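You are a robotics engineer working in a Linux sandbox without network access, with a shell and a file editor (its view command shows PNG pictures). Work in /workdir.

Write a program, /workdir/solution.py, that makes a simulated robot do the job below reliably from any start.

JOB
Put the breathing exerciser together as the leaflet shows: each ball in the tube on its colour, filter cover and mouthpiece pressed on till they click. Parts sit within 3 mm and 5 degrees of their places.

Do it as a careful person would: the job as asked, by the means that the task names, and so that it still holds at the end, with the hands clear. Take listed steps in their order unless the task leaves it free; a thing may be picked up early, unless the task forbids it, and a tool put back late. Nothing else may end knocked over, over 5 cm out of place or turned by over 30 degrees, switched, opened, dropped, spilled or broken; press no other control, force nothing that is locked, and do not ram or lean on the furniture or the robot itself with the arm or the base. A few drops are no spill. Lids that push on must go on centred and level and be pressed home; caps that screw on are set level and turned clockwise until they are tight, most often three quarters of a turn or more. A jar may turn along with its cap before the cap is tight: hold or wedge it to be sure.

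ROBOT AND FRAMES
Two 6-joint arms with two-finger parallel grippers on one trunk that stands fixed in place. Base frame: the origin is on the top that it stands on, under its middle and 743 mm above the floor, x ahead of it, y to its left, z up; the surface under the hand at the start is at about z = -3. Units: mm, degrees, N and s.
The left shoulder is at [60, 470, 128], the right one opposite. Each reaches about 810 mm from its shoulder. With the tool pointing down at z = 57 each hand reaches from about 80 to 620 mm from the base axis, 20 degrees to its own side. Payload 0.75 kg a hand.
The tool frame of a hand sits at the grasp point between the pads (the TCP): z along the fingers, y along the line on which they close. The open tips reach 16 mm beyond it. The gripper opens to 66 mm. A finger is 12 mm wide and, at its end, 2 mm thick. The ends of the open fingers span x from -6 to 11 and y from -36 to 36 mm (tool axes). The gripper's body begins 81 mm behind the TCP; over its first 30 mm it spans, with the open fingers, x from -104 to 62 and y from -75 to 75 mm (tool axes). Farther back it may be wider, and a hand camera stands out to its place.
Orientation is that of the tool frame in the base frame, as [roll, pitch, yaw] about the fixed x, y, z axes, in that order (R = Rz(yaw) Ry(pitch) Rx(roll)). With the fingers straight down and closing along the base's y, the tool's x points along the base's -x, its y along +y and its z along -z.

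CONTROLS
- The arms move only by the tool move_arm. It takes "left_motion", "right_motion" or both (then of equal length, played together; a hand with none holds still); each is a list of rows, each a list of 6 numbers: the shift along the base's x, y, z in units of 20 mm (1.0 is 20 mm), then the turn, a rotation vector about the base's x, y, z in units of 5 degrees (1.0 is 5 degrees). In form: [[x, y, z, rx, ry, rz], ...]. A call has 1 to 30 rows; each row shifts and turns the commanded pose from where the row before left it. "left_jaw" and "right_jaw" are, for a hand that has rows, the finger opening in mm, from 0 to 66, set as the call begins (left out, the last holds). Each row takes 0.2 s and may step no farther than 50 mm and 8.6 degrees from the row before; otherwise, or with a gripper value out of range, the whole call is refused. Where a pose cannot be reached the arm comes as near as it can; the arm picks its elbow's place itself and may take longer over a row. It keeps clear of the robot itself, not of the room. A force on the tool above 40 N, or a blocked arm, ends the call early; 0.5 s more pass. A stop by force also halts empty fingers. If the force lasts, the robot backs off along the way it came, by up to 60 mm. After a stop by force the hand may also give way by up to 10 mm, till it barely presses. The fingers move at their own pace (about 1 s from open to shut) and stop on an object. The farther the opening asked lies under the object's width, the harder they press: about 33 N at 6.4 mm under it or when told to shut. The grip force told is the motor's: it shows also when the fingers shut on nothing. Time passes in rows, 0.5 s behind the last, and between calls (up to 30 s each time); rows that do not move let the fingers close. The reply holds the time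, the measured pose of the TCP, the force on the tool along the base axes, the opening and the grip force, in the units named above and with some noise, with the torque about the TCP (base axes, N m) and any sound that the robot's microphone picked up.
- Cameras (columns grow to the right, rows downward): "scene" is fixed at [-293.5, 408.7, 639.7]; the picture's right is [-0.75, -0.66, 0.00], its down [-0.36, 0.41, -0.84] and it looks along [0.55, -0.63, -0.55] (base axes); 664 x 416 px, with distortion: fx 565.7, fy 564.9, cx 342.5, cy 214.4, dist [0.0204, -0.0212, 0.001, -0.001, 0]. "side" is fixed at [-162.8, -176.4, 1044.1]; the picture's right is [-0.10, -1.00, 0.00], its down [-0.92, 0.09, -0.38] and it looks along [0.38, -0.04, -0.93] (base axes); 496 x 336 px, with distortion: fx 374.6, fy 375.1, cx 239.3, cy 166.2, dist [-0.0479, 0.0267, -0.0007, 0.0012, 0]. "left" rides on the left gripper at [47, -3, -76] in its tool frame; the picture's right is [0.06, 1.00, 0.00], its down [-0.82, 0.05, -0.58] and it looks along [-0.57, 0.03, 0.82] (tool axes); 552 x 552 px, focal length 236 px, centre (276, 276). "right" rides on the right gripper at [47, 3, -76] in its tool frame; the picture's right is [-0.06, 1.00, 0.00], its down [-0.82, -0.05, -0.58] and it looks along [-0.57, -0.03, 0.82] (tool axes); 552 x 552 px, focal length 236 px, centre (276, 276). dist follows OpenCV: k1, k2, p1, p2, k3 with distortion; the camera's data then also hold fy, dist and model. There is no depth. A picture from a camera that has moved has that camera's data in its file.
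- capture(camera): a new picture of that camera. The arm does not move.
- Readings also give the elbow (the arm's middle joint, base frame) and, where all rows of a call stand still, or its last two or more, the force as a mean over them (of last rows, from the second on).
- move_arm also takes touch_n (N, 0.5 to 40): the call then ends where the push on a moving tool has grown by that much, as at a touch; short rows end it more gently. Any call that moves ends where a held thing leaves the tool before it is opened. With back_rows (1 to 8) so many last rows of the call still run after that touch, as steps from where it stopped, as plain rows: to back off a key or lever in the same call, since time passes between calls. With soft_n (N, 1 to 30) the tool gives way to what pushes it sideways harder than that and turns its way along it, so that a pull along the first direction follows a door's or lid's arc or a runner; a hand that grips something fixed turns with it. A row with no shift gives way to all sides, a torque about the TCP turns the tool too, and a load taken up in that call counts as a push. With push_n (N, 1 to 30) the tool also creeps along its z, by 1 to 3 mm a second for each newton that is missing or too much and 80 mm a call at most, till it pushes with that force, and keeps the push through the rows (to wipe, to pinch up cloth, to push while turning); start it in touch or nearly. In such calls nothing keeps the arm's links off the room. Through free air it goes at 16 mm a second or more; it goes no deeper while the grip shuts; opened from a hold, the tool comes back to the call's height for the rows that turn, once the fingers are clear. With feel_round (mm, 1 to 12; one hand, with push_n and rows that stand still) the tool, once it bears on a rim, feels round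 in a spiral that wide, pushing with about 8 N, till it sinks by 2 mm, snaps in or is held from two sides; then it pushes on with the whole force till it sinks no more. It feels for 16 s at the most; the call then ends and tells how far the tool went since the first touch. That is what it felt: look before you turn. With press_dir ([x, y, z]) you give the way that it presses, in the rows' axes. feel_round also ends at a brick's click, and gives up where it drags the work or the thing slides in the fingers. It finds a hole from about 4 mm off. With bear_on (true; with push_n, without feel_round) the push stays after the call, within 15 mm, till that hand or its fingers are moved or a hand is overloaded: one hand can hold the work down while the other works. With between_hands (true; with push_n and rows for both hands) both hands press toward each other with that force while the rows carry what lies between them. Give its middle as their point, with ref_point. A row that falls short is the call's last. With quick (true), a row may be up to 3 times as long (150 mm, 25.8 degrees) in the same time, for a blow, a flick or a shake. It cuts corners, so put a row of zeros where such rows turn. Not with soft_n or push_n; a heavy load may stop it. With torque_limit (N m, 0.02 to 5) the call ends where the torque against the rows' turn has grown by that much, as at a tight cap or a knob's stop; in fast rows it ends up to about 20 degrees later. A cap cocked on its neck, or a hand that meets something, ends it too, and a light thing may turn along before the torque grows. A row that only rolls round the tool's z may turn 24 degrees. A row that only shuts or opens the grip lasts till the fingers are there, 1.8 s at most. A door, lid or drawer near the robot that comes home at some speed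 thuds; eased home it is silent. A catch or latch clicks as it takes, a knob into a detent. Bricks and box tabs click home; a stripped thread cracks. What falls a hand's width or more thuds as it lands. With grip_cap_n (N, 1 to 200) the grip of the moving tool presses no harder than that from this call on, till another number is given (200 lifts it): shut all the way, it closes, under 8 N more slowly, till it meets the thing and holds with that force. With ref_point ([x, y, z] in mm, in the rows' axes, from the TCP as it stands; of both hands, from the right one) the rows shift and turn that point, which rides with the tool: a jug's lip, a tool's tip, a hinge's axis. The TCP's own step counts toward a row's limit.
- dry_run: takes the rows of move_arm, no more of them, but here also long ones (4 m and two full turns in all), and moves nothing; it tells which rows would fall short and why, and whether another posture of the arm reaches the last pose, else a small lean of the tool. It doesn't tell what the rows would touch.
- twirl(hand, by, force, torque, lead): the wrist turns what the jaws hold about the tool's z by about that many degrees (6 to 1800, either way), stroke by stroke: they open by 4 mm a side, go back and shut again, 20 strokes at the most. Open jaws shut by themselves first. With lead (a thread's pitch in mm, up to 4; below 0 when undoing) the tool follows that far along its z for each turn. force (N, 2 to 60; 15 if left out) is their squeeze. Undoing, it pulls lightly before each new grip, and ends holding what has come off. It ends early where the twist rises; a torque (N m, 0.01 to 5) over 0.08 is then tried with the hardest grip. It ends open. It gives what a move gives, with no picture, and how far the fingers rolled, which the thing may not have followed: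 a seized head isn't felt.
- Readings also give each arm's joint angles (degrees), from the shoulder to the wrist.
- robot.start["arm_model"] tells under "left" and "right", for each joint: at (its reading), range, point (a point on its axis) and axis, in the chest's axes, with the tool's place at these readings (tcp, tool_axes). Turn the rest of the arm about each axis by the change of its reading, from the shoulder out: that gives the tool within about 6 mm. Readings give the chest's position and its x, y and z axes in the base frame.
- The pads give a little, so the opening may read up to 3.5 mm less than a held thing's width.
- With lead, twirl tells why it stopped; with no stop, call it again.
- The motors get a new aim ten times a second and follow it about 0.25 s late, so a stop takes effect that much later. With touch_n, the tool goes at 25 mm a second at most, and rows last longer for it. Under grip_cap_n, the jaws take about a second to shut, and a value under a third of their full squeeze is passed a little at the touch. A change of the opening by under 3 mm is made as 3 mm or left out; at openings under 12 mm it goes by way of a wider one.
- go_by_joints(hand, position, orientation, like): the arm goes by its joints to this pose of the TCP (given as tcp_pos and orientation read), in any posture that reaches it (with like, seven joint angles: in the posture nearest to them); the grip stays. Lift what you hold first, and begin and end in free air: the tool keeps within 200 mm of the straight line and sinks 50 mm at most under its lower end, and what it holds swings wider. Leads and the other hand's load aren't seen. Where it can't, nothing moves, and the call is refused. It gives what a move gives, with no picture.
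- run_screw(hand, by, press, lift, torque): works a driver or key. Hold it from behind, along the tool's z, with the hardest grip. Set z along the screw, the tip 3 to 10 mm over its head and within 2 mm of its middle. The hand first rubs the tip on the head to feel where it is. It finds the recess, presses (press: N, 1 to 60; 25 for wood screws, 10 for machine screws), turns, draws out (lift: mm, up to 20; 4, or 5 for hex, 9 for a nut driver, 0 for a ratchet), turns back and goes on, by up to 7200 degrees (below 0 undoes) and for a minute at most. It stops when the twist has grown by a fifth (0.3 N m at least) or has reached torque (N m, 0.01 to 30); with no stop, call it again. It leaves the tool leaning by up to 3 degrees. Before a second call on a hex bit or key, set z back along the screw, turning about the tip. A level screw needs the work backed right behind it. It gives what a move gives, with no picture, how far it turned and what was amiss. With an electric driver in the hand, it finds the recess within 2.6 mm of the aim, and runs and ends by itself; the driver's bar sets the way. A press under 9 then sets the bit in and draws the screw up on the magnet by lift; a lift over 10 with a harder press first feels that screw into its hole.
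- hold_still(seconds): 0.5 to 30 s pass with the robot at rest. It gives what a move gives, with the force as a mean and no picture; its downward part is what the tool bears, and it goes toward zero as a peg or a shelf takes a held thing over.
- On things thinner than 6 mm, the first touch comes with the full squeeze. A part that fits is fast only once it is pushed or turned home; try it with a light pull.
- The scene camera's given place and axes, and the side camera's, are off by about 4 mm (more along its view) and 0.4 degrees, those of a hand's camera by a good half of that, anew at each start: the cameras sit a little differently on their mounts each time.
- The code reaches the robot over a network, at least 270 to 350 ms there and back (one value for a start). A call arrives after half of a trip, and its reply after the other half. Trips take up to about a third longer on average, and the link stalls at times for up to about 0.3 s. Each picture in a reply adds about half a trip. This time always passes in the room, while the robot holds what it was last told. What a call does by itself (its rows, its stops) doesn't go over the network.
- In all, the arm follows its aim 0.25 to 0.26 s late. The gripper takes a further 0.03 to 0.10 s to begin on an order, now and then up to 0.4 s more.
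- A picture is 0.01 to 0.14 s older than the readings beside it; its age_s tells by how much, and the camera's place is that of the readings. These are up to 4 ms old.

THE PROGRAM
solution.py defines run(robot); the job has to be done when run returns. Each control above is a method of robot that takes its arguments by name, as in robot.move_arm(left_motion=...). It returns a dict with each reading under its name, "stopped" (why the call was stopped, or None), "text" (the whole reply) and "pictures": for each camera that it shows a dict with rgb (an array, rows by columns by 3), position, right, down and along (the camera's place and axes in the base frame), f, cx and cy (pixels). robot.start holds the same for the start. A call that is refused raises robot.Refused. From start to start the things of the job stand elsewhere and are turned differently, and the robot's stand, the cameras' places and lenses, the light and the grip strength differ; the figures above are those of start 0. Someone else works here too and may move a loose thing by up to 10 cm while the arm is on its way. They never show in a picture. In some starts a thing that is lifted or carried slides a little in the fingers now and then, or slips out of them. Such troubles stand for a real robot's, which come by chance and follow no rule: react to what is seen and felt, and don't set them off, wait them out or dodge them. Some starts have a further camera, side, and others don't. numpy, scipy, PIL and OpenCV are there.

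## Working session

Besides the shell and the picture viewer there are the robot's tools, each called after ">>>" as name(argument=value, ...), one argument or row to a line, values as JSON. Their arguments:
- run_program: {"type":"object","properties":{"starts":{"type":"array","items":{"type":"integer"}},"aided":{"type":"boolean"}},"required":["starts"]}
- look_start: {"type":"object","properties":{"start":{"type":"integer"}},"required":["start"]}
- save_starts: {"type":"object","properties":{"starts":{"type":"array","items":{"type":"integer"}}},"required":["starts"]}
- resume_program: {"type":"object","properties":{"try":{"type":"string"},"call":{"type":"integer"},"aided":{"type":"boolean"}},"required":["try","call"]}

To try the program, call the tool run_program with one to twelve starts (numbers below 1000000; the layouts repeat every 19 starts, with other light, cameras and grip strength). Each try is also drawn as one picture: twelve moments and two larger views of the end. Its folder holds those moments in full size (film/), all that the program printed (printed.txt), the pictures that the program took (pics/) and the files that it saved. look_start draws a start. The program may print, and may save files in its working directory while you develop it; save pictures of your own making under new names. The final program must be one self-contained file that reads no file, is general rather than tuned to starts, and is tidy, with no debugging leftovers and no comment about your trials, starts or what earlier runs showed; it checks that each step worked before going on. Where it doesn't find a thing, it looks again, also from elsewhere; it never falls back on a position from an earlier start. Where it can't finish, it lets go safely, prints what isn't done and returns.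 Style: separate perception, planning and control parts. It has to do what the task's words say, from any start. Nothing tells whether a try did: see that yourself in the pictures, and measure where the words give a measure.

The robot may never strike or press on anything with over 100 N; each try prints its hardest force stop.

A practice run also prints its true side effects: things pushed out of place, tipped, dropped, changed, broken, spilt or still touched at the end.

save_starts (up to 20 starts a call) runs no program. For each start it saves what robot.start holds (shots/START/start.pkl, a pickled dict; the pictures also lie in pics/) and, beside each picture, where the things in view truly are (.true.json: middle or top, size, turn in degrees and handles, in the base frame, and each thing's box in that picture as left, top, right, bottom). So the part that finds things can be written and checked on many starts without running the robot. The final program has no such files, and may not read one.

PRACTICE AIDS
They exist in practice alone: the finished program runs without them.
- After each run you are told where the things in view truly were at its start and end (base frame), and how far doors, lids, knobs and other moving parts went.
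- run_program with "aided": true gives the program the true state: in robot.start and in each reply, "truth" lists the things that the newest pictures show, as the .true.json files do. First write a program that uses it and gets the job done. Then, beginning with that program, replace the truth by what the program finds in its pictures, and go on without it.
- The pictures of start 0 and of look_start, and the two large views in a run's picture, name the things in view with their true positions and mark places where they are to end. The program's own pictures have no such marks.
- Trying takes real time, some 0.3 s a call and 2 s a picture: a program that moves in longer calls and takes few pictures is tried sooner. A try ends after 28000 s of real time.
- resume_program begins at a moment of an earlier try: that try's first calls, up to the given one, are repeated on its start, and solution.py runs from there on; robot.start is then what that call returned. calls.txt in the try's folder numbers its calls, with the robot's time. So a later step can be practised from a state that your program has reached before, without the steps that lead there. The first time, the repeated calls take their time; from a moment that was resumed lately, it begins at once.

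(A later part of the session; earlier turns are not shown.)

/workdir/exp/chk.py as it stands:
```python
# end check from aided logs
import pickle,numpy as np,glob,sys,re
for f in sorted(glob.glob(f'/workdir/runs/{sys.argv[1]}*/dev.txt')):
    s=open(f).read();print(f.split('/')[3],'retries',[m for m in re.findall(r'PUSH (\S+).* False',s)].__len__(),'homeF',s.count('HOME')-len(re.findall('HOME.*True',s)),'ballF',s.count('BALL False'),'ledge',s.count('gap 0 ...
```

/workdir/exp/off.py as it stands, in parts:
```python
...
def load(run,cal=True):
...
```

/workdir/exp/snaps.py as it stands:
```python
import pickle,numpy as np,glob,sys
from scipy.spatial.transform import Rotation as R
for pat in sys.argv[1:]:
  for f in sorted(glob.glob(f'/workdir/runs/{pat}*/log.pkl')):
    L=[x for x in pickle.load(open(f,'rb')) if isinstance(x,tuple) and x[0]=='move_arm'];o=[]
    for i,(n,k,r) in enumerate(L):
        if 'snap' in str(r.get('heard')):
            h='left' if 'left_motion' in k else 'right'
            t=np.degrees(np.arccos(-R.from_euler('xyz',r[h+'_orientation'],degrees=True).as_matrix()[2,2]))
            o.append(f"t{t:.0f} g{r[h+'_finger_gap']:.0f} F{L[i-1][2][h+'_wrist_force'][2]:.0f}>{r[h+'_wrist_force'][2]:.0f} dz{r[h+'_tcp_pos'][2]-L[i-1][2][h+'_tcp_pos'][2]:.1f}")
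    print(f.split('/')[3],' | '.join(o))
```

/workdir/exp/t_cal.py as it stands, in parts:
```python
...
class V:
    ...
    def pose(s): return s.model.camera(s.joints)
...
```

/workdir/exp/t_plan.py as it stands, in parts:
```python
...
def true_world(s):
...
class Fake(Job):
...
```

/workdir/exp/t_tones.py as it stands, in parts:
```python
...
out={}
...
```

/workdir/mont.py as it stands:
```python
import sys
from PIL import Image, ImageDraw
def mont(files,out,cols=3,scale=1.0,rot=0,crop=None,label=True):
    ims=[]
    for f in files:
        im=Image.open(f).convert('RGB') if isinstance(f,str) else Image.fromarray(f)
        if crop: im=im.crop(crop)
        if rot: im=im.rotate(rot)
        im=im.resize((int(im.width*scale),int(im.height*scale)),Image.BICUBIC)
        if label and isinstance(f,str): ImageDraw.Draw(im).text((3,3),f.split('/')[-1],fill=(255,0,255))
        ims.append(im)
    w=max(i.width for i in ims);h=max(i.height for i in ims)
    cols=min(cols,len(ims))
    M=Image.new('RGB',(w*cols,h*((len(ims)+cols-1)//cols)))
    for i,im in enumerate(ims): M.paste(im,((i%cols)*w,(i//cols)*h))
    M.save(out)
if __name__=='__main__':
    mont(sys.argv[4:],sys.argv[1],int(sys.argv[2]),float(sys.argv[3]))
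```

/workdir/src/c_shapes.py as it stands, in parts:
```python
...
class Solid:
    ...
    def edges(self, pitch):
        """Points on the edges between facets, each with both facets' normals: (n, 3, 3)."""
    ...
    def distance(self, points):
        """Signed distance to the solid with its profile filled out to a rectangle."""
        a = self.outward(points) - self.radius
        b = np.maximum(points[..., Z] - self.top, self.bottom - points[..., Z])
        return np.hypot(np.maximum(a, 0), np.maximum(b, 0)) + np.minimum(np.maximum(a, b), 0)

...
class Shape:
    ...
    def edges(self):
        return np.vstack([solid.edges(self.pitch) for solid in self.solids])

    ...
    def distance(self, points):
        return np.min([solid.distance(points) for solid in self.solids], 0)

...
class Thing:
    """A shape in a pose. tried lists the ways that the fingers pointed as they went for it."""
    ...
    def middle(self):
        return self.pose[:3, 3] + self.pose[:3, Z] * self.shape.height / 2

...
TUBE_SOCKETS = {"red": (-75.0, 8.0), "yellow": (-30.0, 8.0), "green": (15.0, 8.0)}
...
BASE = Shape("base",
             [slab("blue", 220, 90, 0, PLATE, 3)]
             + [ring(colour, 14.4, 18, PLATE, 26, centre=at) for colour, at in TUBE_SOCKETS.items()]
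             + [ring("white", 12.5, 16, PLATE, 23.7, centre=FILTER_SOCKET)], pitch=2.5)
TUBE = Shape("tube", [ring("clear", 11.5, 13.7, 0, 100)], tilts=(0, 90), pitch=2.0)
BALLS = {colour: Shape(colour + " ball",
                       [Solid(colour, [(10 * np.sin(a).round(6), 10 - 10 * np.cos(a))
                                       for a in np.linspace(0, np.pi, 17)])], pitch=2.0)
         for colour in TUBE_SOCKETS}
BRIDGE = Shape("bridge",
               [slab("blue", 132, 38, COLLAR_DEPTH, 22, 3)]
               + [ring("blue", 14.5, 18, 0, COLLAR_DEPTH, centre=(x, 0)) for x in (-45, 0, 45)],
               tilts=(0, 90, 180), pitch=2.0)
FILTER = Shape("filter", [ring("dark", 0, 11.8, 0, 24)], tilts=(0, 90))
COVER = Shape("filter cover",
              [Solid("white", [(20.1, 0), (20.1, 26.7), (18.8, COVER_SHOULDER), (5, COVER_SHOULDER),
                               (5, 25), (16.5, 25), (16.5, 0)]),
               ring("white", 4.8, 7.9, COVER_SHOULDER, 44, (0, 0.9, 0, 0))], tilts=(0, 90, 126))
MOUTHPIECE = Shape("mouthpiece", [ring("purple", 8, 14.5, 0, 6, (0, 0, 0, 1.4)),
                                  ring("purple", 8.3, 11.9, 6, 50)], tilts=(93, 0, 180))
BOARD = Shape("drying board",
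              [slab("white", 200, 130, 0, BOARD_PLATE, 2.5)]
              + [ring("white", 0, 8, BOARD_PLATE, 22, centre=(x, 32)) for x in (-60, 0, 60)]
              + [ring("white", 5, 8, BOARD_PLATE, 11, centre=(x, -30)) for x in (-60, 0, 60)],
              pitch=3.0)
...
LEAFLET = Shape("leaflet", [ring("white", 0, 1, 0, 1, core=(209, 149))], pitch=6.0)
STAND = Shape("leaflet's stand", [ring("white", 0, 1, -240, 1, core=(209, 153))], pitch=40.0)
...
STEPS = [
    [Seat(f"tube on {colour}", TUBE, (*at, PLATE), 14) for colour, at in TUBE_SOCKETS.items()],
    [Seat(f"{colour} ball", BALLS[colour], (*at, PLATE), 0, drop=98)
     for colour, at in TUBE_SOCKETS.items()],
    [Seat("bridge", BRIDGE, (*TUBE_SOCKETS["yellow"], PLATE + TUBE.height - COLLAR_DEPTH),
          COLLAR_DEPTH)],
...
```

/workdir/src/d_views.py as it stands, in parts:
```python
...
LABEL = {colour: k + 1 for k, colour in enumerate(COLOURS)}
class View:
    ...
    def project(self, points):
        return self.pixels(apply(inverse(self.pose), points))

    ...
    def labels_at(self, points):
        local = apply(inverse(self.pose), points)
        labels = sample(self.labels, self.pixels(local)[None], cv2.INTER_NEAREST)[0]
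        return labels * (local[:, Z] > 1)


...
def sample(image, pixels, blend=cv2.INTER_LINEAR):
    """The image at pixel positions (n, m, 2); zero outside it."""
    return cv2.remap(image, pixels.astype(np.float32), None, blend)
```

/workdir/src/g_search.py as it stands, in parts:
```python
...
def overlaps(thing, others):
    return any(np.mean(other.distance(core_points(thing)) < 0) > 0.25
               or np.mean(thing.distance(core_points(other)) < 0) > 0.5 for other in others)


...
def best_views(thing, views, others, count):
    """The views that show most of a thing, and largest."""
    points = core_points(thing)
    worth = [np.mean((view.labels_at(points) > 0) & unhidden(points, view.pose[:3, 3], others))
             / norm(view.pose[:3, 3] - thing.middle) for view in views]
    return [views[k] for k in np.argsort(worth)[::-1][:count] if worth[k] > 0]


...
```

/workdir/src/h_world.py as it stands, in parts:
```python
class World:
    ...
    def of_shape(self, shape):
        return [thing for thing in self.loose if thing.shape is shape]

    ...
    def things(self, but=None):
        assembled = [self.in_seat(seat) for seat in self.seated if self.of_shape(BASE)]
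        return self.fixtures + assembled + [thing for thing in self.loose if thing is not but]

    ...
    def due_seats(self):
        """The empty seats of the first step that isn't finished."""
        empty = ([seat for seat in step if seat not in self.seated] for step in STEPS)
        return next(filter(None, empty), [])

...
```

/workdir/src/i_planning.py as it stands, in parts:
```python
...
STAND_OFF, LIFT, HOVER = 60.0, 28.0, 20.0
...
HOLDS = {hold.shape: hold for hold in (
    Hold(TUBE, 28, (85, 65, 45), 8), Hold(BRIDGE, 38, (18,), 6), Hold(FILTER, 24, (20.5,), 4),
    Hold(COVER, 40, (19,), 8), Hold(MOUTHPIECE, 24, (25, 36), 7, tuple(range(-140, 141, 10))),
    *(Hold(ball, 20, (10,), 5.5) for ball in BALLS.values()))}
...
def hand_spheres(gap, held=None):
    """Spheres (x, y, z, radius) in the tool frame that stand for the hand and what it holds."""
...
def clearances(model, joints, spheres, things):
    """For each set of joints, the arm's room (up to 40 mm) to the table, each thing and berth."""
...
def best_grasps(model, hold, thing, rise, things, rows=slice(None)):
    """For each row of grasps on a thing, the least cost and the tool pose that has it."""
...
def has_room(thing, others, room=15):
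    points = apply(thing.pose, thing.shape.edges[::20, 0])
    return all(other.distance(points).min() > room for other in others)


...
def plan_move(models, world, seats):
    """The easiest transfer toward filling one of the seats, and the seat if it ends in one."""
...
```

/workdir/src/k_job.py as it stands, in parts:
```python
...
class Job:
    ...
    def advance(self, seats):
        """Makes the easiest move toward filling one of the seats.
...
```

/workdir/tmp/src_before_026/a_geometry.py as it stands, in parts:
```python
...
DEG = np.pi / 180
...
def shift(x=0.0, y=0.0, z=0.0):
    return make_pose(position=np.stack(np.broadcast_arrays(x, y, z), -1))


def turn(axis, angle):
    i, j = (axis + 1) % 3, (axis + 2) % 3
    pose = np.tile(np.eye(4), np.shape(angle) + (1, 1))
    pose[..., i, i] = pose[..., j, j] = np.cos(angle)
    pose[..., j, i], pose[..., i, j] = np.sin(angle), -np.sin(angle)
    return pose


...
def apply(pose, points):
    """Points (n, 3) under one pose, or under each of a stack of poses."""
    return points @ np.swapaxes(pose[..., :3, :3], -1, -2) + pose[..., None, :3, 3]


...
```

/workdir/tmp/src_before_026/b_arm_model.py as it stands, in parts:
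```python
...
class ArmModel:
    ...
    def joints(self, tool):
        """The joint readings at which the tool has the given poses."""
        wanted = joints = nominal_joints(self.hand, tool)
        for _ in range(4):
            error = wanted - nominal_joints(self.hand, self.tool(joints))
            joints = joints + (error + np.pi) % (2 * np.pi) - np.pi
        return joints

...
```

```bash
cd /workdir && python exp/chk.py 029; python exp/snaps.py 029 | tail -14; cat > exp/t_sock.py <<'E'
exec(open('/workdir/exp/off.py').read())
names=list(LABEL);a=np.linspace(0,2*np.pi,40)
for run in sorted(glob.glob('/workdir/runs/02[2-59]_*/cal2.pkl'))[int(sys.argv[1])::2]:
    run=run.split('/')[3];views,models,tr,notes=load(run)
    n=[n for n in notes if n['shape']=='exerciser']
    if not n: continue
    n=n[0];V=[v for v in views if v.index in n['views']]+best_views(Thing(BASE,n['p1']),views[:22],[],4);o=[]
    for c,at in TUBE_SOCKETS.items():
        P=apply(n['p1'],np.c_[at[0]+16.2*np.cos(a),at[1]+16.2*np.sin(a),0*a+26]);l=np.concatenate([v.labels_at(P) for v in V])
        s=[np.mean(l==LABEL[k]) for k in TUBE_SOCKETS];o.append('ryg'[np.argmax(s)]+f'{max(s):.2f}/{sorted(s)[1]:.2f}')
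    print(run,int(run.split('start')[1])%19,*o,flush=True)
E
(timeout 500 python exp/t_sock.py 0 > tmp/c1.txt 2>&1 &) ; timeout 500 python exp/t_sock.py 1 > tmp/c2.txt 2>&1; sleep 6; cat tmp/c1.txt tmp/c2.txt | sort -k2 -n | cut -c10-
```

```text
029_start7600 retries 0 homeF 0 ballF 0 ledge 1 picks 11
029_start7602 retries 0 homeF 0 ballF 0 ledge 1 picks 10
029_start7603 retries 4 homeF 0 ballF 0 ledge 1 picks 12
029_start7606 retries 4 homeF 1 ballF 0 ledge 1 picks 16
029_start7608 retries 1 homeF 0 ballF 0 ledge 1 picks 12
029_start7609 retries 1 homeF 0 ballF 0 ledge 1 picks 11
029_start7610 retries 0 homeF 0 ballF 0 ledge 1 picks 11
029_start7611 retries 0 homeF 0 ballF 0 ledge 1 picks 11
029_start7612 retries 0 homeF 1 ballF 0 ledge 1 picks 11
029_start7613 retries 1 homeF 0 ballF 0 ledge 1 picks 11
029_start7616 retries 0 homeF 0 ballF 0 ledge 1 picks 11
029_start7618 retries 4 homeF 0 ballF 0 ledge 1 picks 10
029_start7600 t22 g38 F11>16 dz-1.1 | t71 g22 F16>18 dz-2.6
029_start7602 t26 g38 F17>21 dz-0.5 | t82 g22 F18>18 dz-4.0
029_start7603 t18 g38 F12>14 dz-0.6 | t48 g22 F20>16 dz-3.4
029_start7606 t20 g38 F21>24 dz-1.1 | t9 g22 F23>27 dz-4.1
029_start7608 t10 g39 F14>13 dz-1.0 | t52 g22 F14>14 dz-2.6
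029_start7609 t19 g38 F15>20 dz-0.8 | t50 g22 F14>14 dz-2.4
029_start7610 t17 g39 F14>15 dz-1.0 | t48 g23 F17>18 dz-2.2
029_start7611 t20 g39 F15>19 dz-1.0 | t51 g22 F18>16 dz-3.6
029_start7612 t19 g38 F12>15 dz-0.9 | t47 g22 F16>17 dz-1.7
029_start7613 t19 g38 F11>14 dz-1.0 | t49 g23 F17>15 dz-3.3
029_start7616 t17 g38 F21>22 dz-0.7 | t35 g23 F13>14 dz-3.4
029_start7618 t20 g38 F16>18 dz-0.9 | t50 g23 F18>16 dz-3.4
3800 0 r0.90/0.00 y0.88/0.00 g0.91/0.00
7600 0 r0.95/0.00 y0.84/0.00 g0.88/0.00
7602 2 r0.88/0.00 y0.84/0.01 g0.69/0.00
22 3 r0.70/0.00 y0.74/0.00 g0.89/0.00
7603 3 r0.77/0.00 y0.77/0.00 g0.98/0.00
24 5 r0.64/0.00 y0.73/0.00 g1.00/0.00
25 6 r0.81/0.00 y0.68/0.00 g0.91/0.00
44 6 r0.78/0.00 y0.54/0.00 g0.91/0.00
7606 6 r0.79/0.00 y0.58/0.00 g0.91/0.00
26 7 r0.76/0.00 y0.69/0.00 g0.92/0.00
7608 8 r0.81/0.00 y0.81/0.00 g0.92/0.00
7609 9 r0.58/0.00 y0.51/0.00 g0.81/0.00
7610 10 r0.84/0.00 y0.68/0.00 g0.77/0.00
7611 11 r0.83/0.00 y0.73/0.00 g0.83/0.00
7612 12 r0.70/0.00 y0.75/0.00 g0.95/0.00
7613 13 r0.53/0.00 y0.62/0.00 g1.00/0.00
33 14 r0.97/0.00 y0.89/0.00 g0.90/0.00
35 16 r0.68/0.00 y0.72/0.00 g0.92/0.00
7616 16 r0.72/0.00 y0.72/0.00 g0.91/0.00
36 17 r0.74/0.00 y0.71/0.00 g0.89/0.00
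37 18 r0.86/0.00 y0.76/0.00 g0.90/0.00
7618 18 r0.84/0.00 y0.86/0.01 g0.89/0.00
```

View /workdir/runs/029_start7606/film.png

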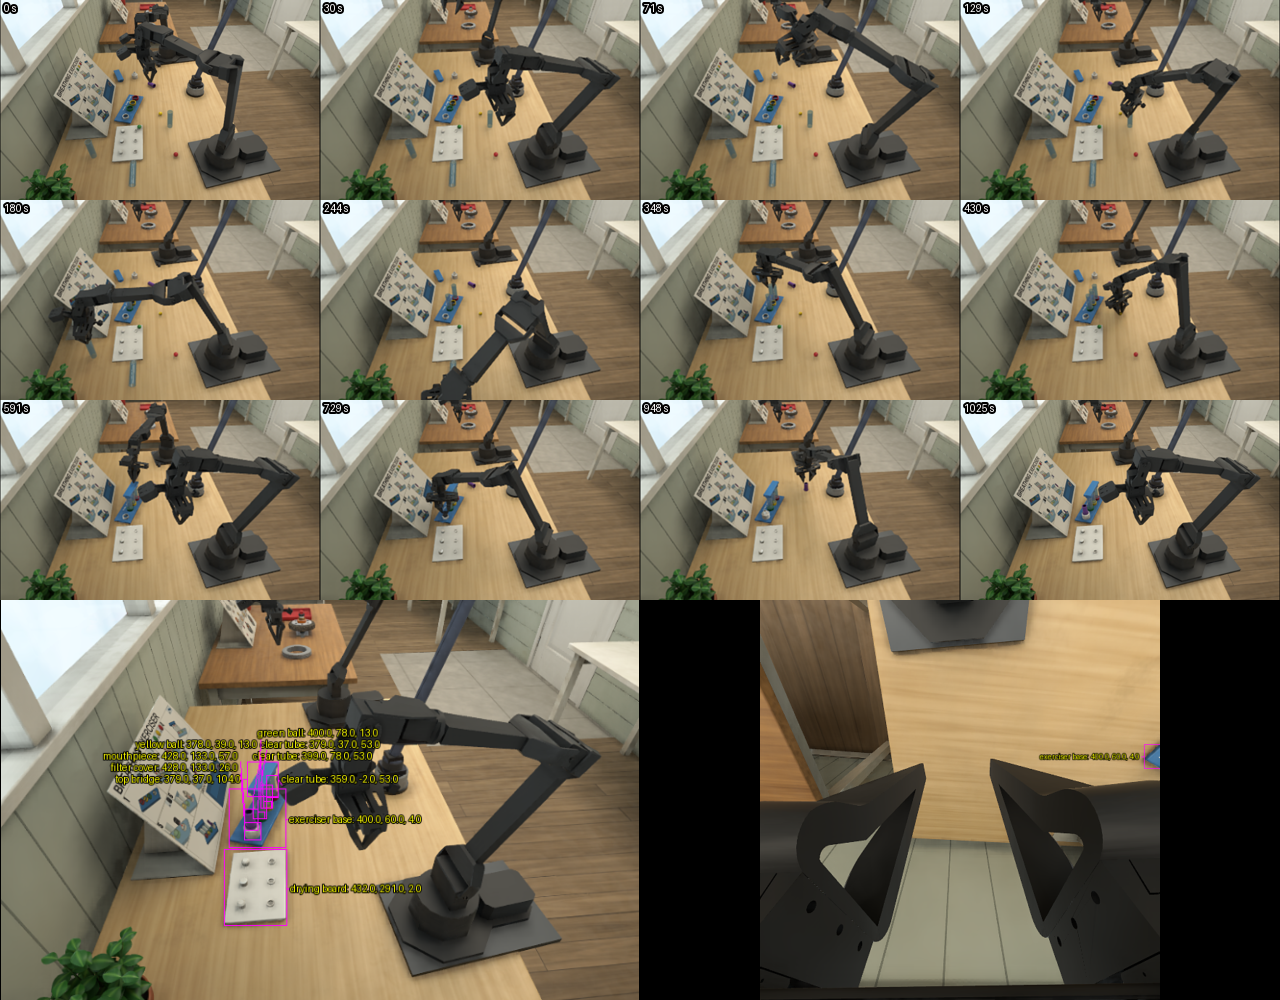

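```bash
cd /workdir && ls runs | tr '\n' ' ' | cut -c1-3000; echo; ls runs/*/log.pkl | wc -l; sed -i "s#'/workdir/runs/02\[2-59\]_\*/cal2.pkl'))\[int(sys.argv\[1\])::2\]#'/workdir/runs/*start'+sys.argv[1]+'/cal2.pkl'))#" exp/t_sock.py; for s in 3801 3804 3815 5701 1904 1915; do python exp/t_sock.py $s 2>&1 | tail -1; done; df -h /workdir | tail -1
cat > exp/t_leaf2.py <<'E'
exec(open('/workdir/exp/off.py').read())
ims=[]
for run in sorted(glob.glob('/workdir/runs/029_*/cal2.pkl'))[::2]:
    run=run.split('/')[3];views,models,tr,notes=load(run)
    P=[b for n in notes for a,b in n['others'] if 'stand' in a][0]
    v=best_views(Thing(LEAFLET,P),views,[],1)[0];x,y=np.meshgrid(np.linspace(-215,215,700),np.linspace(155,-155,500))
    ims.append(sample(v.rgb,v.project(apply(P,np.stack([x,y,0*x],-1)))))
cv2.imwrite('/workdir/tmp/a.png',np.vstack([np.hstack(ims[i:i+2]) for i in (0,2,4)])[...,::-1])
E
python exp/t_leaf2.py
```

```text
002_start0 003_start1 003_start10 003_start11 003_start13 003_start2 003_start8 004_start1 005_start18 006_start18 007_start0 007_start1 007_start10 007_start11 007_start2 007_start3 007_start4 007_start5 007_start6 007_start7 007_start8 007_start9 008_start1 008_start4 009_start1 009_start2 010_start1 010_start2 011_start0 011_start1 012_start2 012_start3 012_start4 012_start5 012_start6 012_start7 013_start5 014_start10 014_start11 014_start12 014_start13 014_start14 014_start15 014_start8 014_start9 015_start12 015_start16 015_start17 015_start18 015_start2 015_start3 015_start5 015_start6 016_start17 016_start18 016_start4 016_start5 017_start12 017_start16 017_start17 017_start18 017_start2 017_start3 017_start5 017_start6 018_start1900 018_start1901 018_start1902 018_start1903 018_start1904 018_start1905 018_start1906 018_start1907 018_start1908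 018_start1909 018_start1910 018_start1911 019_start1902 019_start1904 019_start1905 019_start1909 019_start1910 019_start1912 019_start1913 019_start1914 019_start1915 019_start1916 019_start1917 019_start1918 020_start3800 020_start3801 020_start3804 020_start3807 020_start3808 020_start3809 020_start3810 020_start3811 020_start3813 020_start3815 025_start22 025_start24 025_start25 025_start26 025_start33 025_start35 025_start36 025_start37 025_start3800 025_start44 026_start1916 026_start35 026_start3800 026_start45 026_start80 026_start82 027_start5701 027_start5702 027_start5705 027_start5708 027_start5709 027_start5712 027_start5714 027_start5717 028_start5701 029_start7600 029_start7602 029_start7603 029_start7606 029_start7608 029_start7609 029_start7610 029_start7611 029_start7612 029_start7613 029_start7616 029_start7618 

134
020_start3801 1 r0.92/0.00 y0.89/0.01 g0.93/0.00
020_start3804 4 r0.55/0.00 y0.42/0.00 g0.92/0.00
020_start3815 15 r0.90/0.00 y0.94/0.00 g1.00/0.00
027_start5701 1 r0.88/0.00 y0.97/0.00 g0.94/0.00
019_start1904 4 r0.45/0.00 y0.40/0.00 g0.92/0.00
019_start1915 15 r0.84/0.00 y0.84/0.00 g1.00/0.00
/dev/vda        252G   17G   65G  21% /
```

View /workdir/tmp/a.png

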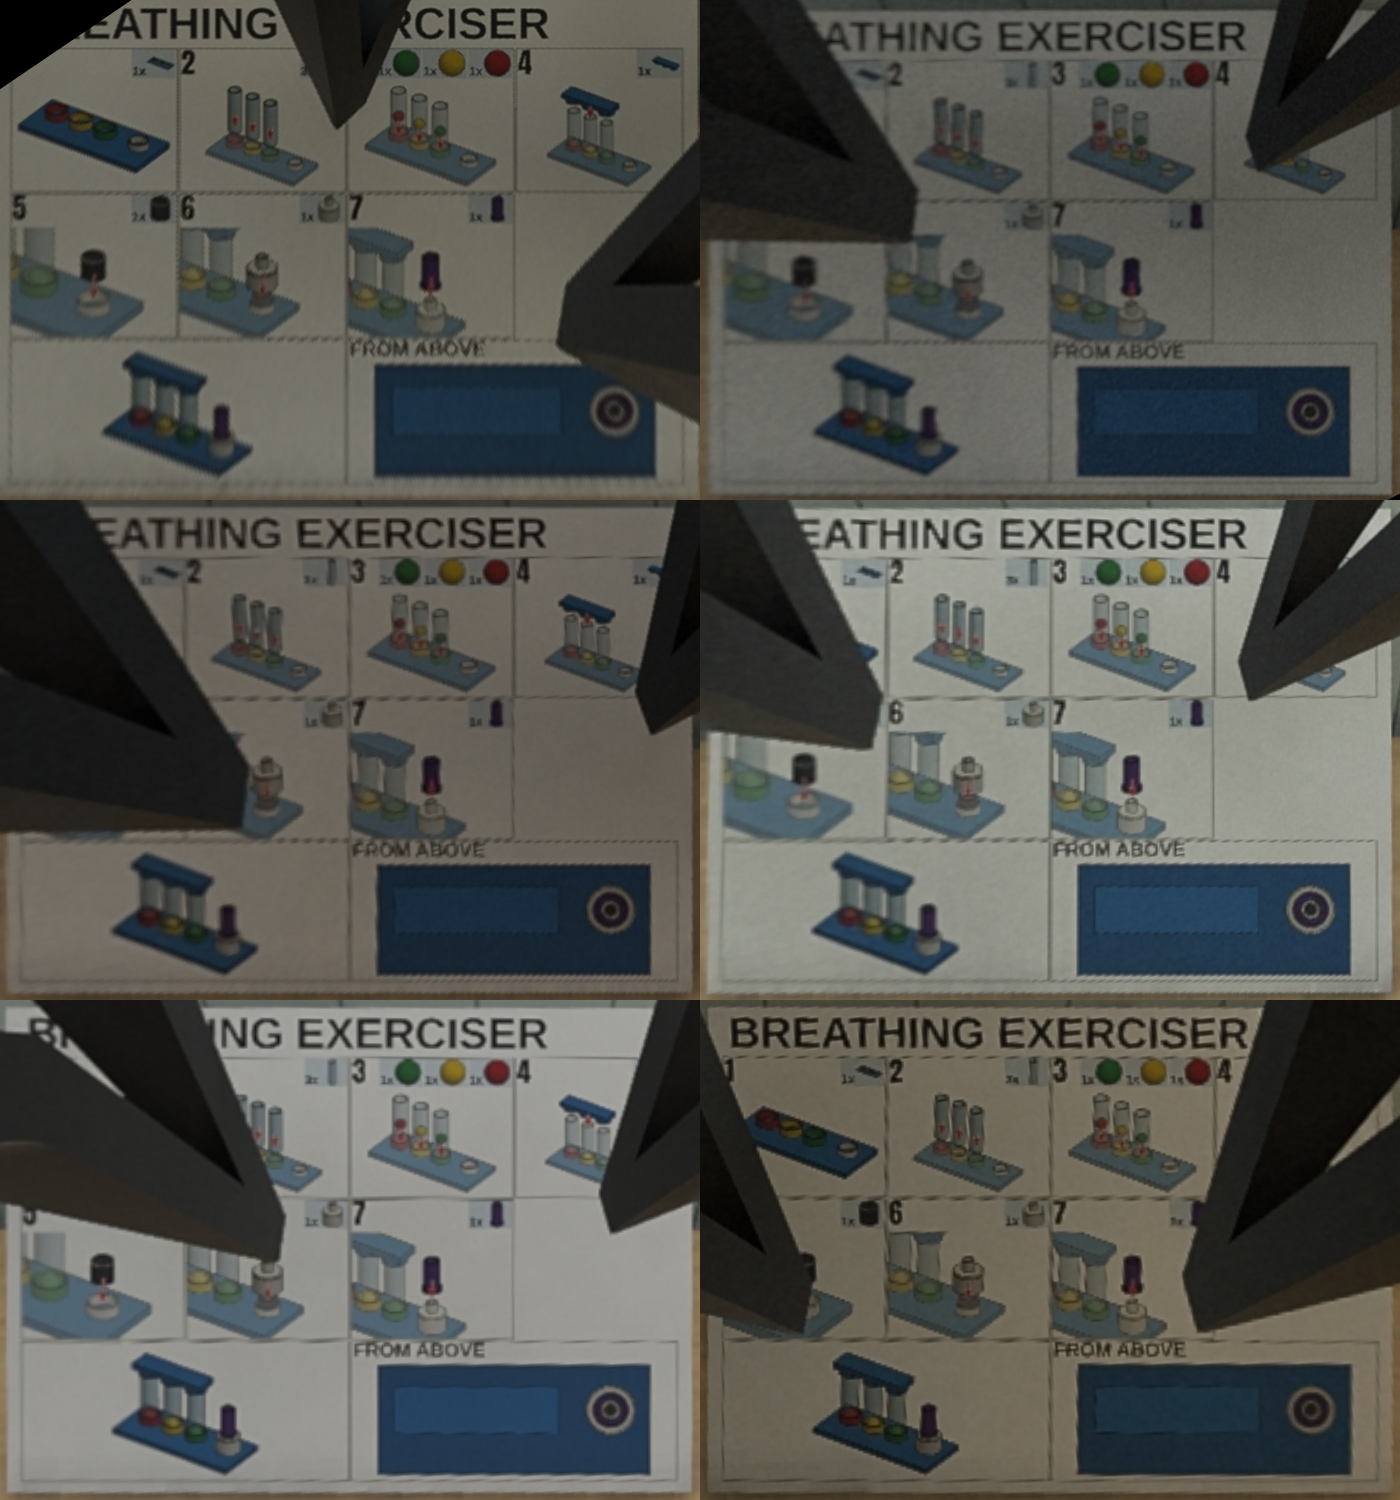

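```bash
cd /workdir && for s in 7603 7606 7618 7608 7609 7613 7612; do echo == $s; grep -E "PUSH.*False|SETBACK|HOME.*False" -A0 runs/029_start$s/dev.txt | grep -v '^--' | cut -c1-150; done
```

```text
== 7603
[246   410] SETBACK the bridge isn't where it was
[449   708]   PUSH mouthpiece False short 34.6 [0.5 0.7] 6
[467   729]   PUSH mouthpiece False short 34.2 [0.9 0. ] 7
[483   747]   PUSH mouthpiece False short 35.5 [1.3 0.2] 7
[498   765]   PUSH mouthpiece False short 35.0 [-1.3  1.8] 6
== 7606
[167   287] SETBACK the tube isn't where it was
[210   347]   PUSH tube on yellow False short 33.8 [-2.3 -2.3] 9
[228   366]   PUSH tube on yellow False short 34.8 [ 0.7 -1.4] 11
[247   386]   PUSH tube on yellow False short 33.6 [ 0.5 -1.2] 13
[421   611]   HOME bridge False
[491   708]   PUSH filter False short 34.1 [1.6 3.4] 15
[524   756] SETBACK the filter cover isn't where it was
== 7618
[141   239]   PUSH tube on yellow False short 32.7 [0.5 1.4] 10
[161   260]   PUSH tube on yellow False short 33.4 [-0.9 -1.7] 10
[448   631]   PUSH mouthpiece False short 36.8 [-0.6  0.4] 10
[468   652]   PUSH mouthpiece False short 36.6 [1.3 2.5] 8
== 7608
[457   747]   PUSH mouthpiece False short 36.9 [ 1.5 -1.5] 9
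== 7609
[428   664]   PUSH mouthpiece False short 34.1 [0.6 0.6] 7
== 7613
[177   306]   PUSH tube on yellow False short 33.7 [2.4 0.6] 14
== 7612
[285   454]   HOME bridge False
```

```bash
cd /workdir && awk -F'[][ ]+' '$2>=432 && $2<=520' runs/029_start7603/dev.txt | grep -v "sink/press\|travel" | cut -c1-140; echo; awk -F'[][ ]+' '$2>=158 && $2<=275' runs/029_start7606/dev.txt | grep -v "sink/press\|travel" | cut -c1-170
```

```text
[432   684]   gap 15 22.4 26.4
[434   686]   fit mouthpiece held [291.1 -37.6  40.4] d [0.4 0.3 0.5] [ 0.1  0.3 -0. ] 0.82
[436   692]   fit mouthpiece held [ 332.9 -279.4  108.6] d [ 0.  -0.   0.1] [-0.1  0.1  0. ] 0.73
[438   694]   fit mouthpiece held [ 342.6 -212.   105.6] d [-0.  0. -0.] [ 0. -0. -0.] 0.72
[438   694]   fit exerciser  [ 228.9 -152.2   61.4] d [ 0.1  0.4 -0.1] [-0.2 -0.2  0.2] 0.81
[441   698]   fit mouthpiece held [ 296.5 -192.5   90.5] d [ 0.1 -0.   0.1] [ 0.1 -0.1  0. ] 0.78
[441   698]   fit filter cover  [ 296.7 -193.    34.1] d [ 0.3 -0.6  0.3] [ 0.1 -0.1  0. ] 0.79
[441   698]   SPIGOT [ 0.3 -0.6]
[443   700]   home_in 2 [-0.5 -0.2  0.7 -0.   0.1  0.2]
[448   705]   fit mouthpiece held [ 297.8 -191.5   80.1] d [-0.   0.  -0.1] [ 0. -0.  0.] 0.79
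[449   708]   PUSH mouthpiece False short 34.6 [0.5 0.7] 6
[451   710]   fit mouthpiece held [ 333.3 -277.3  112.2] d [-0.  -0.1  0. ] [-0.2  0.2  0. ] 0.75
[453   712]   fit mouthpiece held [ 342.5 -212.4  105.9] d [-0.  0. -0.] [-0. -0.  0.] 0.74
[453   712]   fit exerciser  [ 228.8 -152.2   61.2] d [-0.1  0.1 -0.2] [-0.  0.  0.] 0.80
[456   715]   fit mouthpiece held [ 294.9 -191.4   91.1] d [-0. -0. -0.] [ 0. -0.  0.] 0.77
[456   715]   fit filter cover  [ 296.5 -192.7   33.9] d [ 0.2 -0.3  0.2] [ 0.1  0.  -0. ] 0.77
[456   715]   SPIGOT [ 0.2 -0.3]
[460   720]   home_in 4 [ 0.2 -0.2 -0.1 -0.   0.1  0. ]
[466   726]   fit mouthpiece held [ 297.7 -191.6   79.7] d [ 0.   0.1 -0.1] [-0.3 -0.   0. ] 0.72
[467   729]   PUSH mouthpiece False short 34.2 [0.9 0. ] 7
[469   731]   fit mouthpiece held [ 331.3 -277.2  110.6] d [-0.  -0.1  0.1] [-0.1  0.1 -0. ] 0.72
[471   733]   fit mouthpiece held [ 343.1 -212.8  105.4] d [-0. -0.  0.] [-0.   0.1 -0. ] 0.72
[471   733]   fit exerciser  [ 228.8 -151.8   61.2] d [-0.1  0.3 -0. ] [-0.  0. -0.] 0.79
[474   736]   fit mouthpiece held [ 297.3 -191.6   91.9] d [ 0.  -0.   0.1] [0. 0. 0.] 0.75
[474   736]   fit filter cover  [ 296.4 -192.8   33.7] d [ 0.3 -0.6  0.2] [ 0.2 -0.3 -0. ] 0.80
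[474   736]   SPIGOT [ 0.3 -0.6]
[476   739]   home_in 2 [-0.3  0.1  0.2 -0.2  0.2  0.2]
[482   744]   fit mouthpiece held [ 297.8 -191.6   80. ] d [ 0.1  0.  -0. ] [-0.2  0.   0. ] 0.77
[483   747]   PUSH mouthpiece False short 35.5 [1.3 0.2] 7
[485   749]   fit mouthpiece held [ 331.3 -276.1  109. ] d [-0.  -0.   0.1] [ 0.   0.1 -0. ] 0.74
[487   751]   fit mouthpiece held [ 344.3 -210.2  106.4] d [-0.  0. -0.] [0. 0. 0.] 0.73
[487   751]   fit exerciser  [ 229.1 -152.1   61.3] d [ 0.4 -0.3  0.1] [-0.1 -0.  -0. ] 0.81
[490   755]   fit mouthpiece held [ 295.7 -191.2   91.4] d [0.1 0.  0. ] [ 0.  -0.1  0. ] 0.77
[490   755]   fit filter cover  [ 296.5 -192.6   33.9] d [-0.  -0.1  0.1] [0.2 0.2 0. ] 0.75
[490   755]   SPIGOT [-0.  -0.1]
[492   758]   home_in 2 [-0.1 -0.1 -0.3 -0.2  0.3  0. ]
[497   762]   fit mouthpiece held [ 296.1 -190.4   80.8] d [ 0. -0.  0.] [ 0.  -0.1  0. ] 0.76
[498   765]   PUSH mouthpiece False short 35.0 [-1.3  1.8] 6
[500   767]   fit mouthpiece held [ 305.  -243.3  105.6] d [-0.1 -0.  -0.1] [-0.1  0.2 -0. ] 0.75
[502   769]   fit mouthpiece held [ 341.9 -213.   105.9] d [0.1 0.  0.1] [ 0. -0. -0.] 0.73
[502   769]   fit exerciser  [ 229.2 -151.9   61.5] d [0.  0.2 0.2] [0.  0.1 0.1] 0.79
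[505   772]   fit mouthpiece held [ 296.5 -191.1   91.4] d [ 0.  -0.   0.1] [ 0.1 -0.1 -0. ] 0.76
[505   772]   fit filter cover  [ 296.7 -192.7   34.1] d [ 0.1 -0.5  0.2] [ 0.1 -0.1 -0. ] 0.76
[505   772]   SPIGOT [ 0.1 -0.5]
[510   778]   home_in 5 [-0.3  0.1 -1.1  0.1  0.  -0.3]

[163   279]   gap 43.0 43.2 0.0
[164   282] PICK tube left cost 0.6 [250.  60.  50.] -> [384.9  38.8  60.4] tilt 10 10 held [18.5  0.  91.7]
[166   287]   gap 43.0 43.2 0.0
[167   287]   fit tube  [237.4  54.9  50. ] d [-12.6  -5.1  -0. ] [-0.  0. -2.] 0.31
[167   287] SETBACK the tube isn't where it was
[169   290]   gap 66 66.0 0.0
[179   304]   fit filter  [ 150.5 -345.    11.8] d [-0.7  0.7 -0.1] [-0.   0.  -0.3] 0.93
[179   304] refresh 5.1s base[405.1  62.3  12.4]t0 drying board[432.6 292.9  10.2]t0 bridge[ 443.1 -269.1   11.9]t0 mouthpiece[ 248.5 -119.    13. ]t93 red ball[240.6 411
[179   304] PICK tube left cost 0.6 [258.   74.3  49.9] -> [384.5  39.   61.4] tilt 10 10 held [18.5  0.  91.7]
[181   314]   gap 43.0 42.9 0.0
[182   314]   fit tube  [258.   74.1  50. ] d [-0.  -0.3  0.1] [-0.   0.   6.5] 0.84
[184   316]   fit tube  [258.1  74.2  50. ] d [0.1 0.2 0. ] [-0.  -0.   3.3] 0.88
[187   320]   home_in 3 [-1.   0.5  0.8  0.1  0.   0.1]
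[188   322]   gap 19 26.1 31.6
[190   323]   fit tube held [258.2  73.7  75.2] d [ 0.3 -0.9 -2.6] [-0.4 -0.  -0.1] 0.81
[192   327]   fit tube held [385.2  40.3  93.8] d [ 0.  -0.3 -0.4] [-0.1 -0.3 -0. ] 0.67
[192   327]   fit exerciser  [405.   62.   54.8] d [-0.  -0.4 -0.6] [-0.1 -0.1  0. ] 0.87
[194   329]   fit tube held [385.3  39.1  85.8] d [0.1 0.2 0.1] [ 0.1 -0.1  0. ] 0.70
[201   336]   home_in 7 [ 0.7 -0.3  0.7  0.  -0.1 -0.1]
[209   344]   fit tube held [383.   36.1  73.2] d [-0.5 -1.7 -1.2] [-0.3 -0.   0.1] 0.69
[210   347]   PUSH tube on yellow False short 33.8 [-2.3 -2.3] 9
[212   348]   fit tube held [384.2  39.9  92.9] d [1.3 1.7 0.7] [ 1.2 -1.   0.1] 0.60
[212   348]   fit tube held [380.6  32.4  88.4] d [-2.3 -5.8 -3.7] [-3.1  1.6  0.3] 0.58
[212   348]   fit exerciser  [404.1  62.9  54.8] d [-0.8  1.  -0. ] [ 0.1  0.1 -0.5] 0.88
[214   350]   fit tube held [382.3  39.2  84.4] d [-1.1 -1.3 -0.6] [-0.8  1.   0.1] 0.66
[217   354]   home_in 3 [-0.1 -0.1 -0.7 -0.   0.1  0.2]
[227   363]   fit tube held [384.2  42.2  76.3] d [0.5 2.6 1.3] [ 1.8 -0.1 -0.1] 0.68
[227   363]   fit tube held [382.9  35.8  72.5] d [-0.7 -3.9 -2.4] [-2.1  0.1  0.2] 0.64
[228   366]   PUSH tube on yellow False short 34.8 [ 0.7 -1.4] 11
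[230   367]   fit tube held [384.5  39.9  93.8] d [-0.1 -0.2 -0.5] [ 0.2 -0.   0.1] 0.62
[230   367]   fit tube held [382.1  34.1  91. ] d [-2.4 -6.  -3.3] [-3.6  1.6  0.2] 0.58
[230   367]   fit exerciser  [404.2  63.2  54.9] d [0.1 0.3 0.1] [-0. -0.  0.] 0.86
[232   369]   fit tube held [383.9  40.5  83.7] d [-0.1 -0.3  0.2] [-0.5 -0.  -0. ] 0.69
[232   369]   fit tube held [383.2  37.2  82.1] d [-0.8 -3.7 -1.3] [-2.9  0.2  0.1] 0.61
[234   371]   home_in 2 [-0.   0.3  0.3 -0.2 -0.1  0.3]
[246   383]   fit tube held [384.   39.1  73.8] d [ 0.  -0.3 -0.1] [-0.2 -0.1 -0. ] 0.67
[246   383]   fit tube held [383.3  35.9  71.9] d [-0.7 -3.5 -1.9] [-2.2  0.1  0.2] 0.65
[247   386]   PUSH tube on yellow False short 33.6 [ 0.5 -1.2] 13
[249   387]   fit tube held [382.7  43.5  99. ] d [0.7 2.9 1.3] [ 2.1 -0.3 -0.1] 0.66
[249   387]   fit tube held [381.3  37.7  96.4] d [-0.7 -2.9 -1.3] [-2.1 -0.1  0. ] 0.58
[249   387]   fit exerciser  [403.9  62.7  54.9] d [-0.3 -0.5 -0. ] [-0.2  0.  -0.1] 0.79
[251   389]   fit tube held [381.4  40.3  82.7] d [0.  0.1 0.3] [-0.1  0.1  0. ] 0.70
[253   391]   home_in 2 [-0.1 -0.1 -0.5 -0.2 -0.1 -0. ]
[270   408]   fit tube held [382.5  41.3  63.2] d [0.2 0.4 0.1] [ 0.3 -0.1  0. ] 0.67
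[270   408]   fit tube held [382.6  41.6  63.3] d [0.3 0.7 0.2] [ 0.6 -0.1  0. ] 0.69
[270   408]   PUSH tube on yellow True short 2.2 [-1.1  1.6] 17
[272   411]   gap 43.0 43.2 0.0
[274   413]   fit exerciser  [402.9  64.   54.3] d [-1.1  1.3 -0.6] [ 0.2  0.1 -0.5] 0.72
[274   413]   fit tube  [382.4  41.8  61.7] d [0.4 0.8 1.4] [-0.1 -0.2  0. ] 0.66
[274   413]   SEEN tube on yellow [ 0.6  0.7  1.4 -0.1 -0.2  0. ]
[274   413]   HOME tube on yellow True
[274   413] PICK yellow ball left cost 1.9 [250.7 149.    9.9] -> [382.   41.1 118.4] tilt 0 10 held [ 3.7  0.  20.6]
```

```bash
cd /workdir && ls exp | tr '\n' ' '; cat > exp/t_jit.py <<'E'
src=open('/workdir/exp/t_plan.py').read().split("if __name__")[0];exec(src)
# new layouts: each thing is drawn from the places of its like in all layouts, jittered and turned
rng=np.random.default_rng(int(sys.argv[1]));W=[true_world(s) for s in range(19)]
def make(rng):
    s=int(rng.integers(19));j=Fake(s);w=j.world;old=w.loose;w.loose=[x for x in old if x.shape is BOARD]
    for x in old:
        if x.shape is BOARD: continue
        for _ in range(500):
            c=W[rng.integers(19)].of_shape(x.shape);m=c[rng.integers(len(c))].middle[:2]+rng.normal(size=2)*25
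            y=Thing(x.shape,shift(*m)@turn(Z,rng.uniform(0,7))@x.rest)
            if has_room(y,w.things(),14) and not overlaps(y,w.things()): break
        w.loose.append(y)
    return j
if __name__=='__main__':
  for n in range(int(sys.argv[1]),int(sys.argv[2])):
    j=make(np.random.default_rng(n));t0=time.time();b=j.world.base
    for step in STEPS:
        for _ in range(4*len(step)):
            seats=[x for x in step if x not in j.world.seated]
            if not seats: break
            try: j.advance(seats)
            except Setback as e: 
                p=j.world.of_shape(seats[0].shape)[0];j.out.append(f'[{seats[0].name} {p.middle.round()}]');j.world.seated.append(seats[0]);j.world.loose.remove(p)
        else: j.out.append('[LOOP]')
    o=' '.join(j.out);print(n,f'{time.time()-t0:.0f}s',*((b.middle[:2].round(),round(np.arctan2(b.pose[1,0],b.pose[0,0])/DEG),o) if '[' in o or '!' in o else ('ok',len(j.out))),flush=True)
E
(python exp/t_jit.py 0 45 > tmp/c1.txt 2>&1 &) ; python exp/t_jit.py 45 90 > tmp/c2.txt 2>&1; sleep 60; cat tmp/c1.txt tmp/c2.txt | grep -vc ' ok '
```

```text
an1.py ba0.py ba1.py ba2.py chk.py dev.py drop.py e1.py e2.py e3.py e4.py e5.py e_dry.py e_dry2.py e_flip.py ed.py fit0.py fit1.py id1.py id2.py jt.py lay.py lib0.py miss.py mk_sp.py noclick.py off.py ortho.py rec.py s.sh sb.sh snaps.py stat1.py stat2.py t_aud.py t_ball.py t_board.py t_br.py t_br2.py t_cal.py t_cal2.py t_carve.py t_col.py t_cov.py t_crowd.py t_dim.py t_dim2.py t_dim3.py t_dry.py t_dry2.py t_dry3.py t_dry4.py t_final.py t_fing.py t_fit.py t_gb.py t_lead.py t_leaf2.py t_lo.py t_ped.py t_ped2.py t_ped3.py t_plan.py t_plate.py t_rate.py t_rate2.py t_rate3.py t_ref.py t_sag.py t_sag2.py t_search.py t_sock.py t_sp.py t_sp2.py t_sp3.py t_sp4.py t_stand.py t_tip.py t_tones.py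 t_tones2.py t_world.py t_x.py v.py variants.py wrench.py 
Still running in the background as job /tmp/bash_jobs.1000/6dc1442be888 (pid 12318).
```

```bash
cd /workdir && cat tmp/c1.txt tmp/c2.txt | wc -l; cat tmp/c1.txt tmp/c2.txt | grep -v ' ok '; cat tmp/c1.txt tmp/c2.txt | grep ' ok ' | awk '{print $4}' | sort -n | uniq -c
```

```text
90
1 15s [379. -52.] 20 tubeR0.3(10,10) tubeL0.8(20,20) ballL2.9(20,0)> [tube on yellow [622. 252.  14.]] ballL2.1(0,20) ballL2.3(0,20) ballR2.4(10,10) idgeR1.0(0,0) lterR4.0(40,40) overR5.1(50,50) ieceR4.7(23,70)
10 19s [169. -32.] 60 tubeL0.3(0,0) tubeR0.3(10,10) tubeL0.5(10,10) ballR1.6(0,0) ballR1.9(0,0) ballR1.9(10,0) idgeR0.9(0,0) lterL1.9(20,20) overL1.9(30,30) [mouthpiece [ 586. -343.   13.]]
50 17s [165. -40.] 30 tubeL0.3(10,10) tubeL0.5(0,0)!B tubeL0.8(20,20) ballR1.6(0,0) ballR1.8(0,0) ballL1.9(0,10) idgeR0.9(0,0) lterR1.8(10,10) overR1.9(20,20) ieceR3.5(33,60)
     29 10
     30 11
     23 12
      5 13
```

```bash
cd /workdir && cat > exp/t_jit2.py <<'E'
import sys;sys.argv+=['0'];src=open('/workdir/exp/t_jit.py').read().split("\nif __name__")[0];exec(src)
for n,sh in ((1,TUBE),(10,MOUTHPIECE)):
    j=make(np.random.default_rng(n));p=max(j.world.of_shape(sh),key=lambda x:x.middle[0]);P=apply(p.pose,sh.edges[:,0])
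    print(n,p.middle,p.pose[:3,2],[(o.shape.name,o.distance(P).min().round()) for o in j.world.things(but=p) if o.distance(P).min()<90])
print('real layouts: least distance of each kind to the stand')
for sh in (TUBE,MOUTHPIECE,BRIDGE,COVER,FILTER,*BALLS.values(),BASE):
    print(sh.name,sorted(round(o.distance(apply(p.pose,sh.edges[:,0])).min()) for w in W for p in w.of_shape(sh) for o in w.fixtures if o.shape is STAND)[:6])
j=make(np.random.default_rng(50));j.advance(STEPS[0]);t,seat=plan_move(j.models,j.world,j.world.due_seats());j.world.loose.remove(t.part);m=j.models[t.hand]
q=m.joints(np.array([shift(z=LIFT)@t.pick,shift(z=34)@t.place]));print(t.part.middle,seat.name,q/DEG);print(clearances(m,q,hand_spheres(28,t.held),j.world.things()).round(),[x.shape.name for x in j.world.things()])
E
python exp/t_jit2.py
```

```text
1 [621.69 252.45  13.67] [0.96 0.26 0.  ] [("leaflet's stand", np.float64(40.0)), ('drying board', np.float64(60.0)), ('yellow ball', np.float64(21.0)), ('tube', np.float64(46.0))]
10 [ 585.57 -342.55   13.47] [ 0.97 -0.22 -0.05] [("leaflet's stand", np.float64(31.0))]
real layouts: least distance of each kind to the stand
tube [36, 40, 52, 56, 57, 66]
mouthpiece [25, 26, 41, 84, 92, 113]
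bridge [28, 33, 57, 66, 72, 80]
filter cover [33, 49, 61, 84, 85, 95]
filter [26, 49, 50, 57, 60, 62]
red ball [33, 39, 54, 54, 58, 66]
yellow ball [39, 42, 64, 67, 79, 83]
green ball [18, 35, 38, 41, 54, 92]
base [20, 22, 128, 132, 141, 142]
[343.18 327.27  50.  ] tube on yellow [[-26.73  -3.45 115.03   0.    68.41  -1.31]
 [-82.13  36.15  53.12   0.    90.73  67.45]]
[[27. 40. 40. 40. 40. 40. 40. 40. 40. 40. 40. 40. 40. 40. 40. 40. 40. 40.]
 [40. 25. 40. 40. 40. 17. 40. 19. 40. 40. 40. 40. 40. 40. 40. 40. 40. 40.]] ['mast', 'pedestal', 'pedestal', "leaflet's stand", 'tube', 'drying board', 'base', 'tube', 'red ball', 'yellow ball', 'green ball', 'bridge', 'filter', 'filter cover', 'mouthpiece']
```

```bash
cd /workdir && cat > exp/t_jit3.py <<'E'
import sys;sys.argv+=['0'];src=open('/workdir/exp/t_jit.py').read().split("\nif __name__")[0];exec(src)
for n,sh,h in ((1,TUBE,'left'),(10,MOUTHPIECE,'right')):
    j=make(np.random.default_rng(n));p=max(j.world.of_shape(sh),key=lambda x:x.middle[0]);m=j.models[h];O=j.world.things(but=p);H=HOLDS[sh]
    c,T=best_grasps(m,H,p,LIFT,O);print(c.reshape(len(H.heights),-1).round(1))
    T=(p.pose@H.grasps).reshape(-1,4,4);T=T[(abs(T[:,2,1])<.01)&(T[:,2,2]<-.3)][:30];q=m.joints(T);R=clearances(m,np.nan_to_num(q),hand_spheres(H.opening),O)
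    for t,a,r in zip(T,q,R): print(t[:3,2].round(1),(a/DEG).round(),r.min().round(),(['table']+[o.shape.name for o in O])[r.argmin()]) if abs(a[5])<2 else 0
E
python exp/t_jit3.py
```

```text
[[inf inf inf inf inf inf inf inf inf inf inf inf inf inf inf inf inf inf inf inf inf inf inf]
 [inf inf inf inf inf inf inf inf inf inf inf inf inf inf inf inf inf inf inf inf inf inf inf]
 [inf inf inf inf inf inf inf inf inf inf inf inf inf inf inf inf inf inf inf inf inf inf inf]]
[ 0.3  0.1 -0.9] [-23.  55.  43.  13.  67. -42.] -13.0 leaflet's stand
[ 0.3  0.1 -0.9] [-24.  50.  53.  14.  62. -45.] -19.0 leaflet's stand
[ 0.2  0.  -1. ] [-22.  59.  33.   6.  80. -38.] -14.0 leaflet's stand
[[inf inf inf inf inf inf inf inf inf inf inf inf inf inf inf inf inf inf inf inf inf inf inf inf inf inf inf inf inf]
 [inf inf inf inf inf inf inf inf inf inf inf inf inf inf inf inf inf inf inf inf inf inf inf inf inf inf inf inf inf]]
[ 0.7 -0.2 -0.7] [ 23.  28. 105. -79.  26. 103.] -10.0 leaflet's stand
[ 0.6 -0.1 -0.8] [ 21.  28.  99. -45.  28.  69.] -14.0 leaflet's stand
[ 0.4 -0.1 -0.9] [ 19.  30.  91. -23.  38.  47.] -24.0 leaflet's stand
[ 0.3 -0.1 -1. ] [ 17.  34.  81. -11.  50.  35.] -33.0 leaflet's stand
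[ 0.1 -0.  -1. ] [15. 40. 69. -4. 65. 29.] -34.0 leaflet's stand
[-0.1  0.  -1. ] [13. 47. 55.  1. 80. 25.] -31.0 leaflet's stand
[-0.2  0.  -1. ] [11. 58. 35.  5. 98. 24.] -28.0 leaflet's stand
[ 0.6 -0.1 -0.8] [  21.   28.  100.  -47.   27. -108.] -11.0 leaflet's stand
[ 0.7 -0.2 -0.7] [ 23.  28. 107. -81.  26. -74.] -10.0 leaflet's stand
[ 0.7 -0.2 -0.7] [ 22.  29. 103. -77.  25. 101.] -16.0 leaflet's stand
[ 0.6 -0.1 -0.8] [ 20.  30.  96. -43.  28.  67.] -24.0 leaflet's stand
[ 0.4 -0.1 -0.9] [ 18.  32.  88. -22.  38.  45.] -34.0 leaflet's stand
[ 0.3 -0.1 -1. ] [ 16.  36.  78. -10.  52.  34.] -32.0 leaflet's stand
[ 0.1 -0.  -1. ] [14. 42. 66. -3. 66. 28.] -32.0 leaflet's stand
[-0.1  0.  -1. ] [12. 50. 50.  1. 82. 25.] -29.0 leaflet's stand
```

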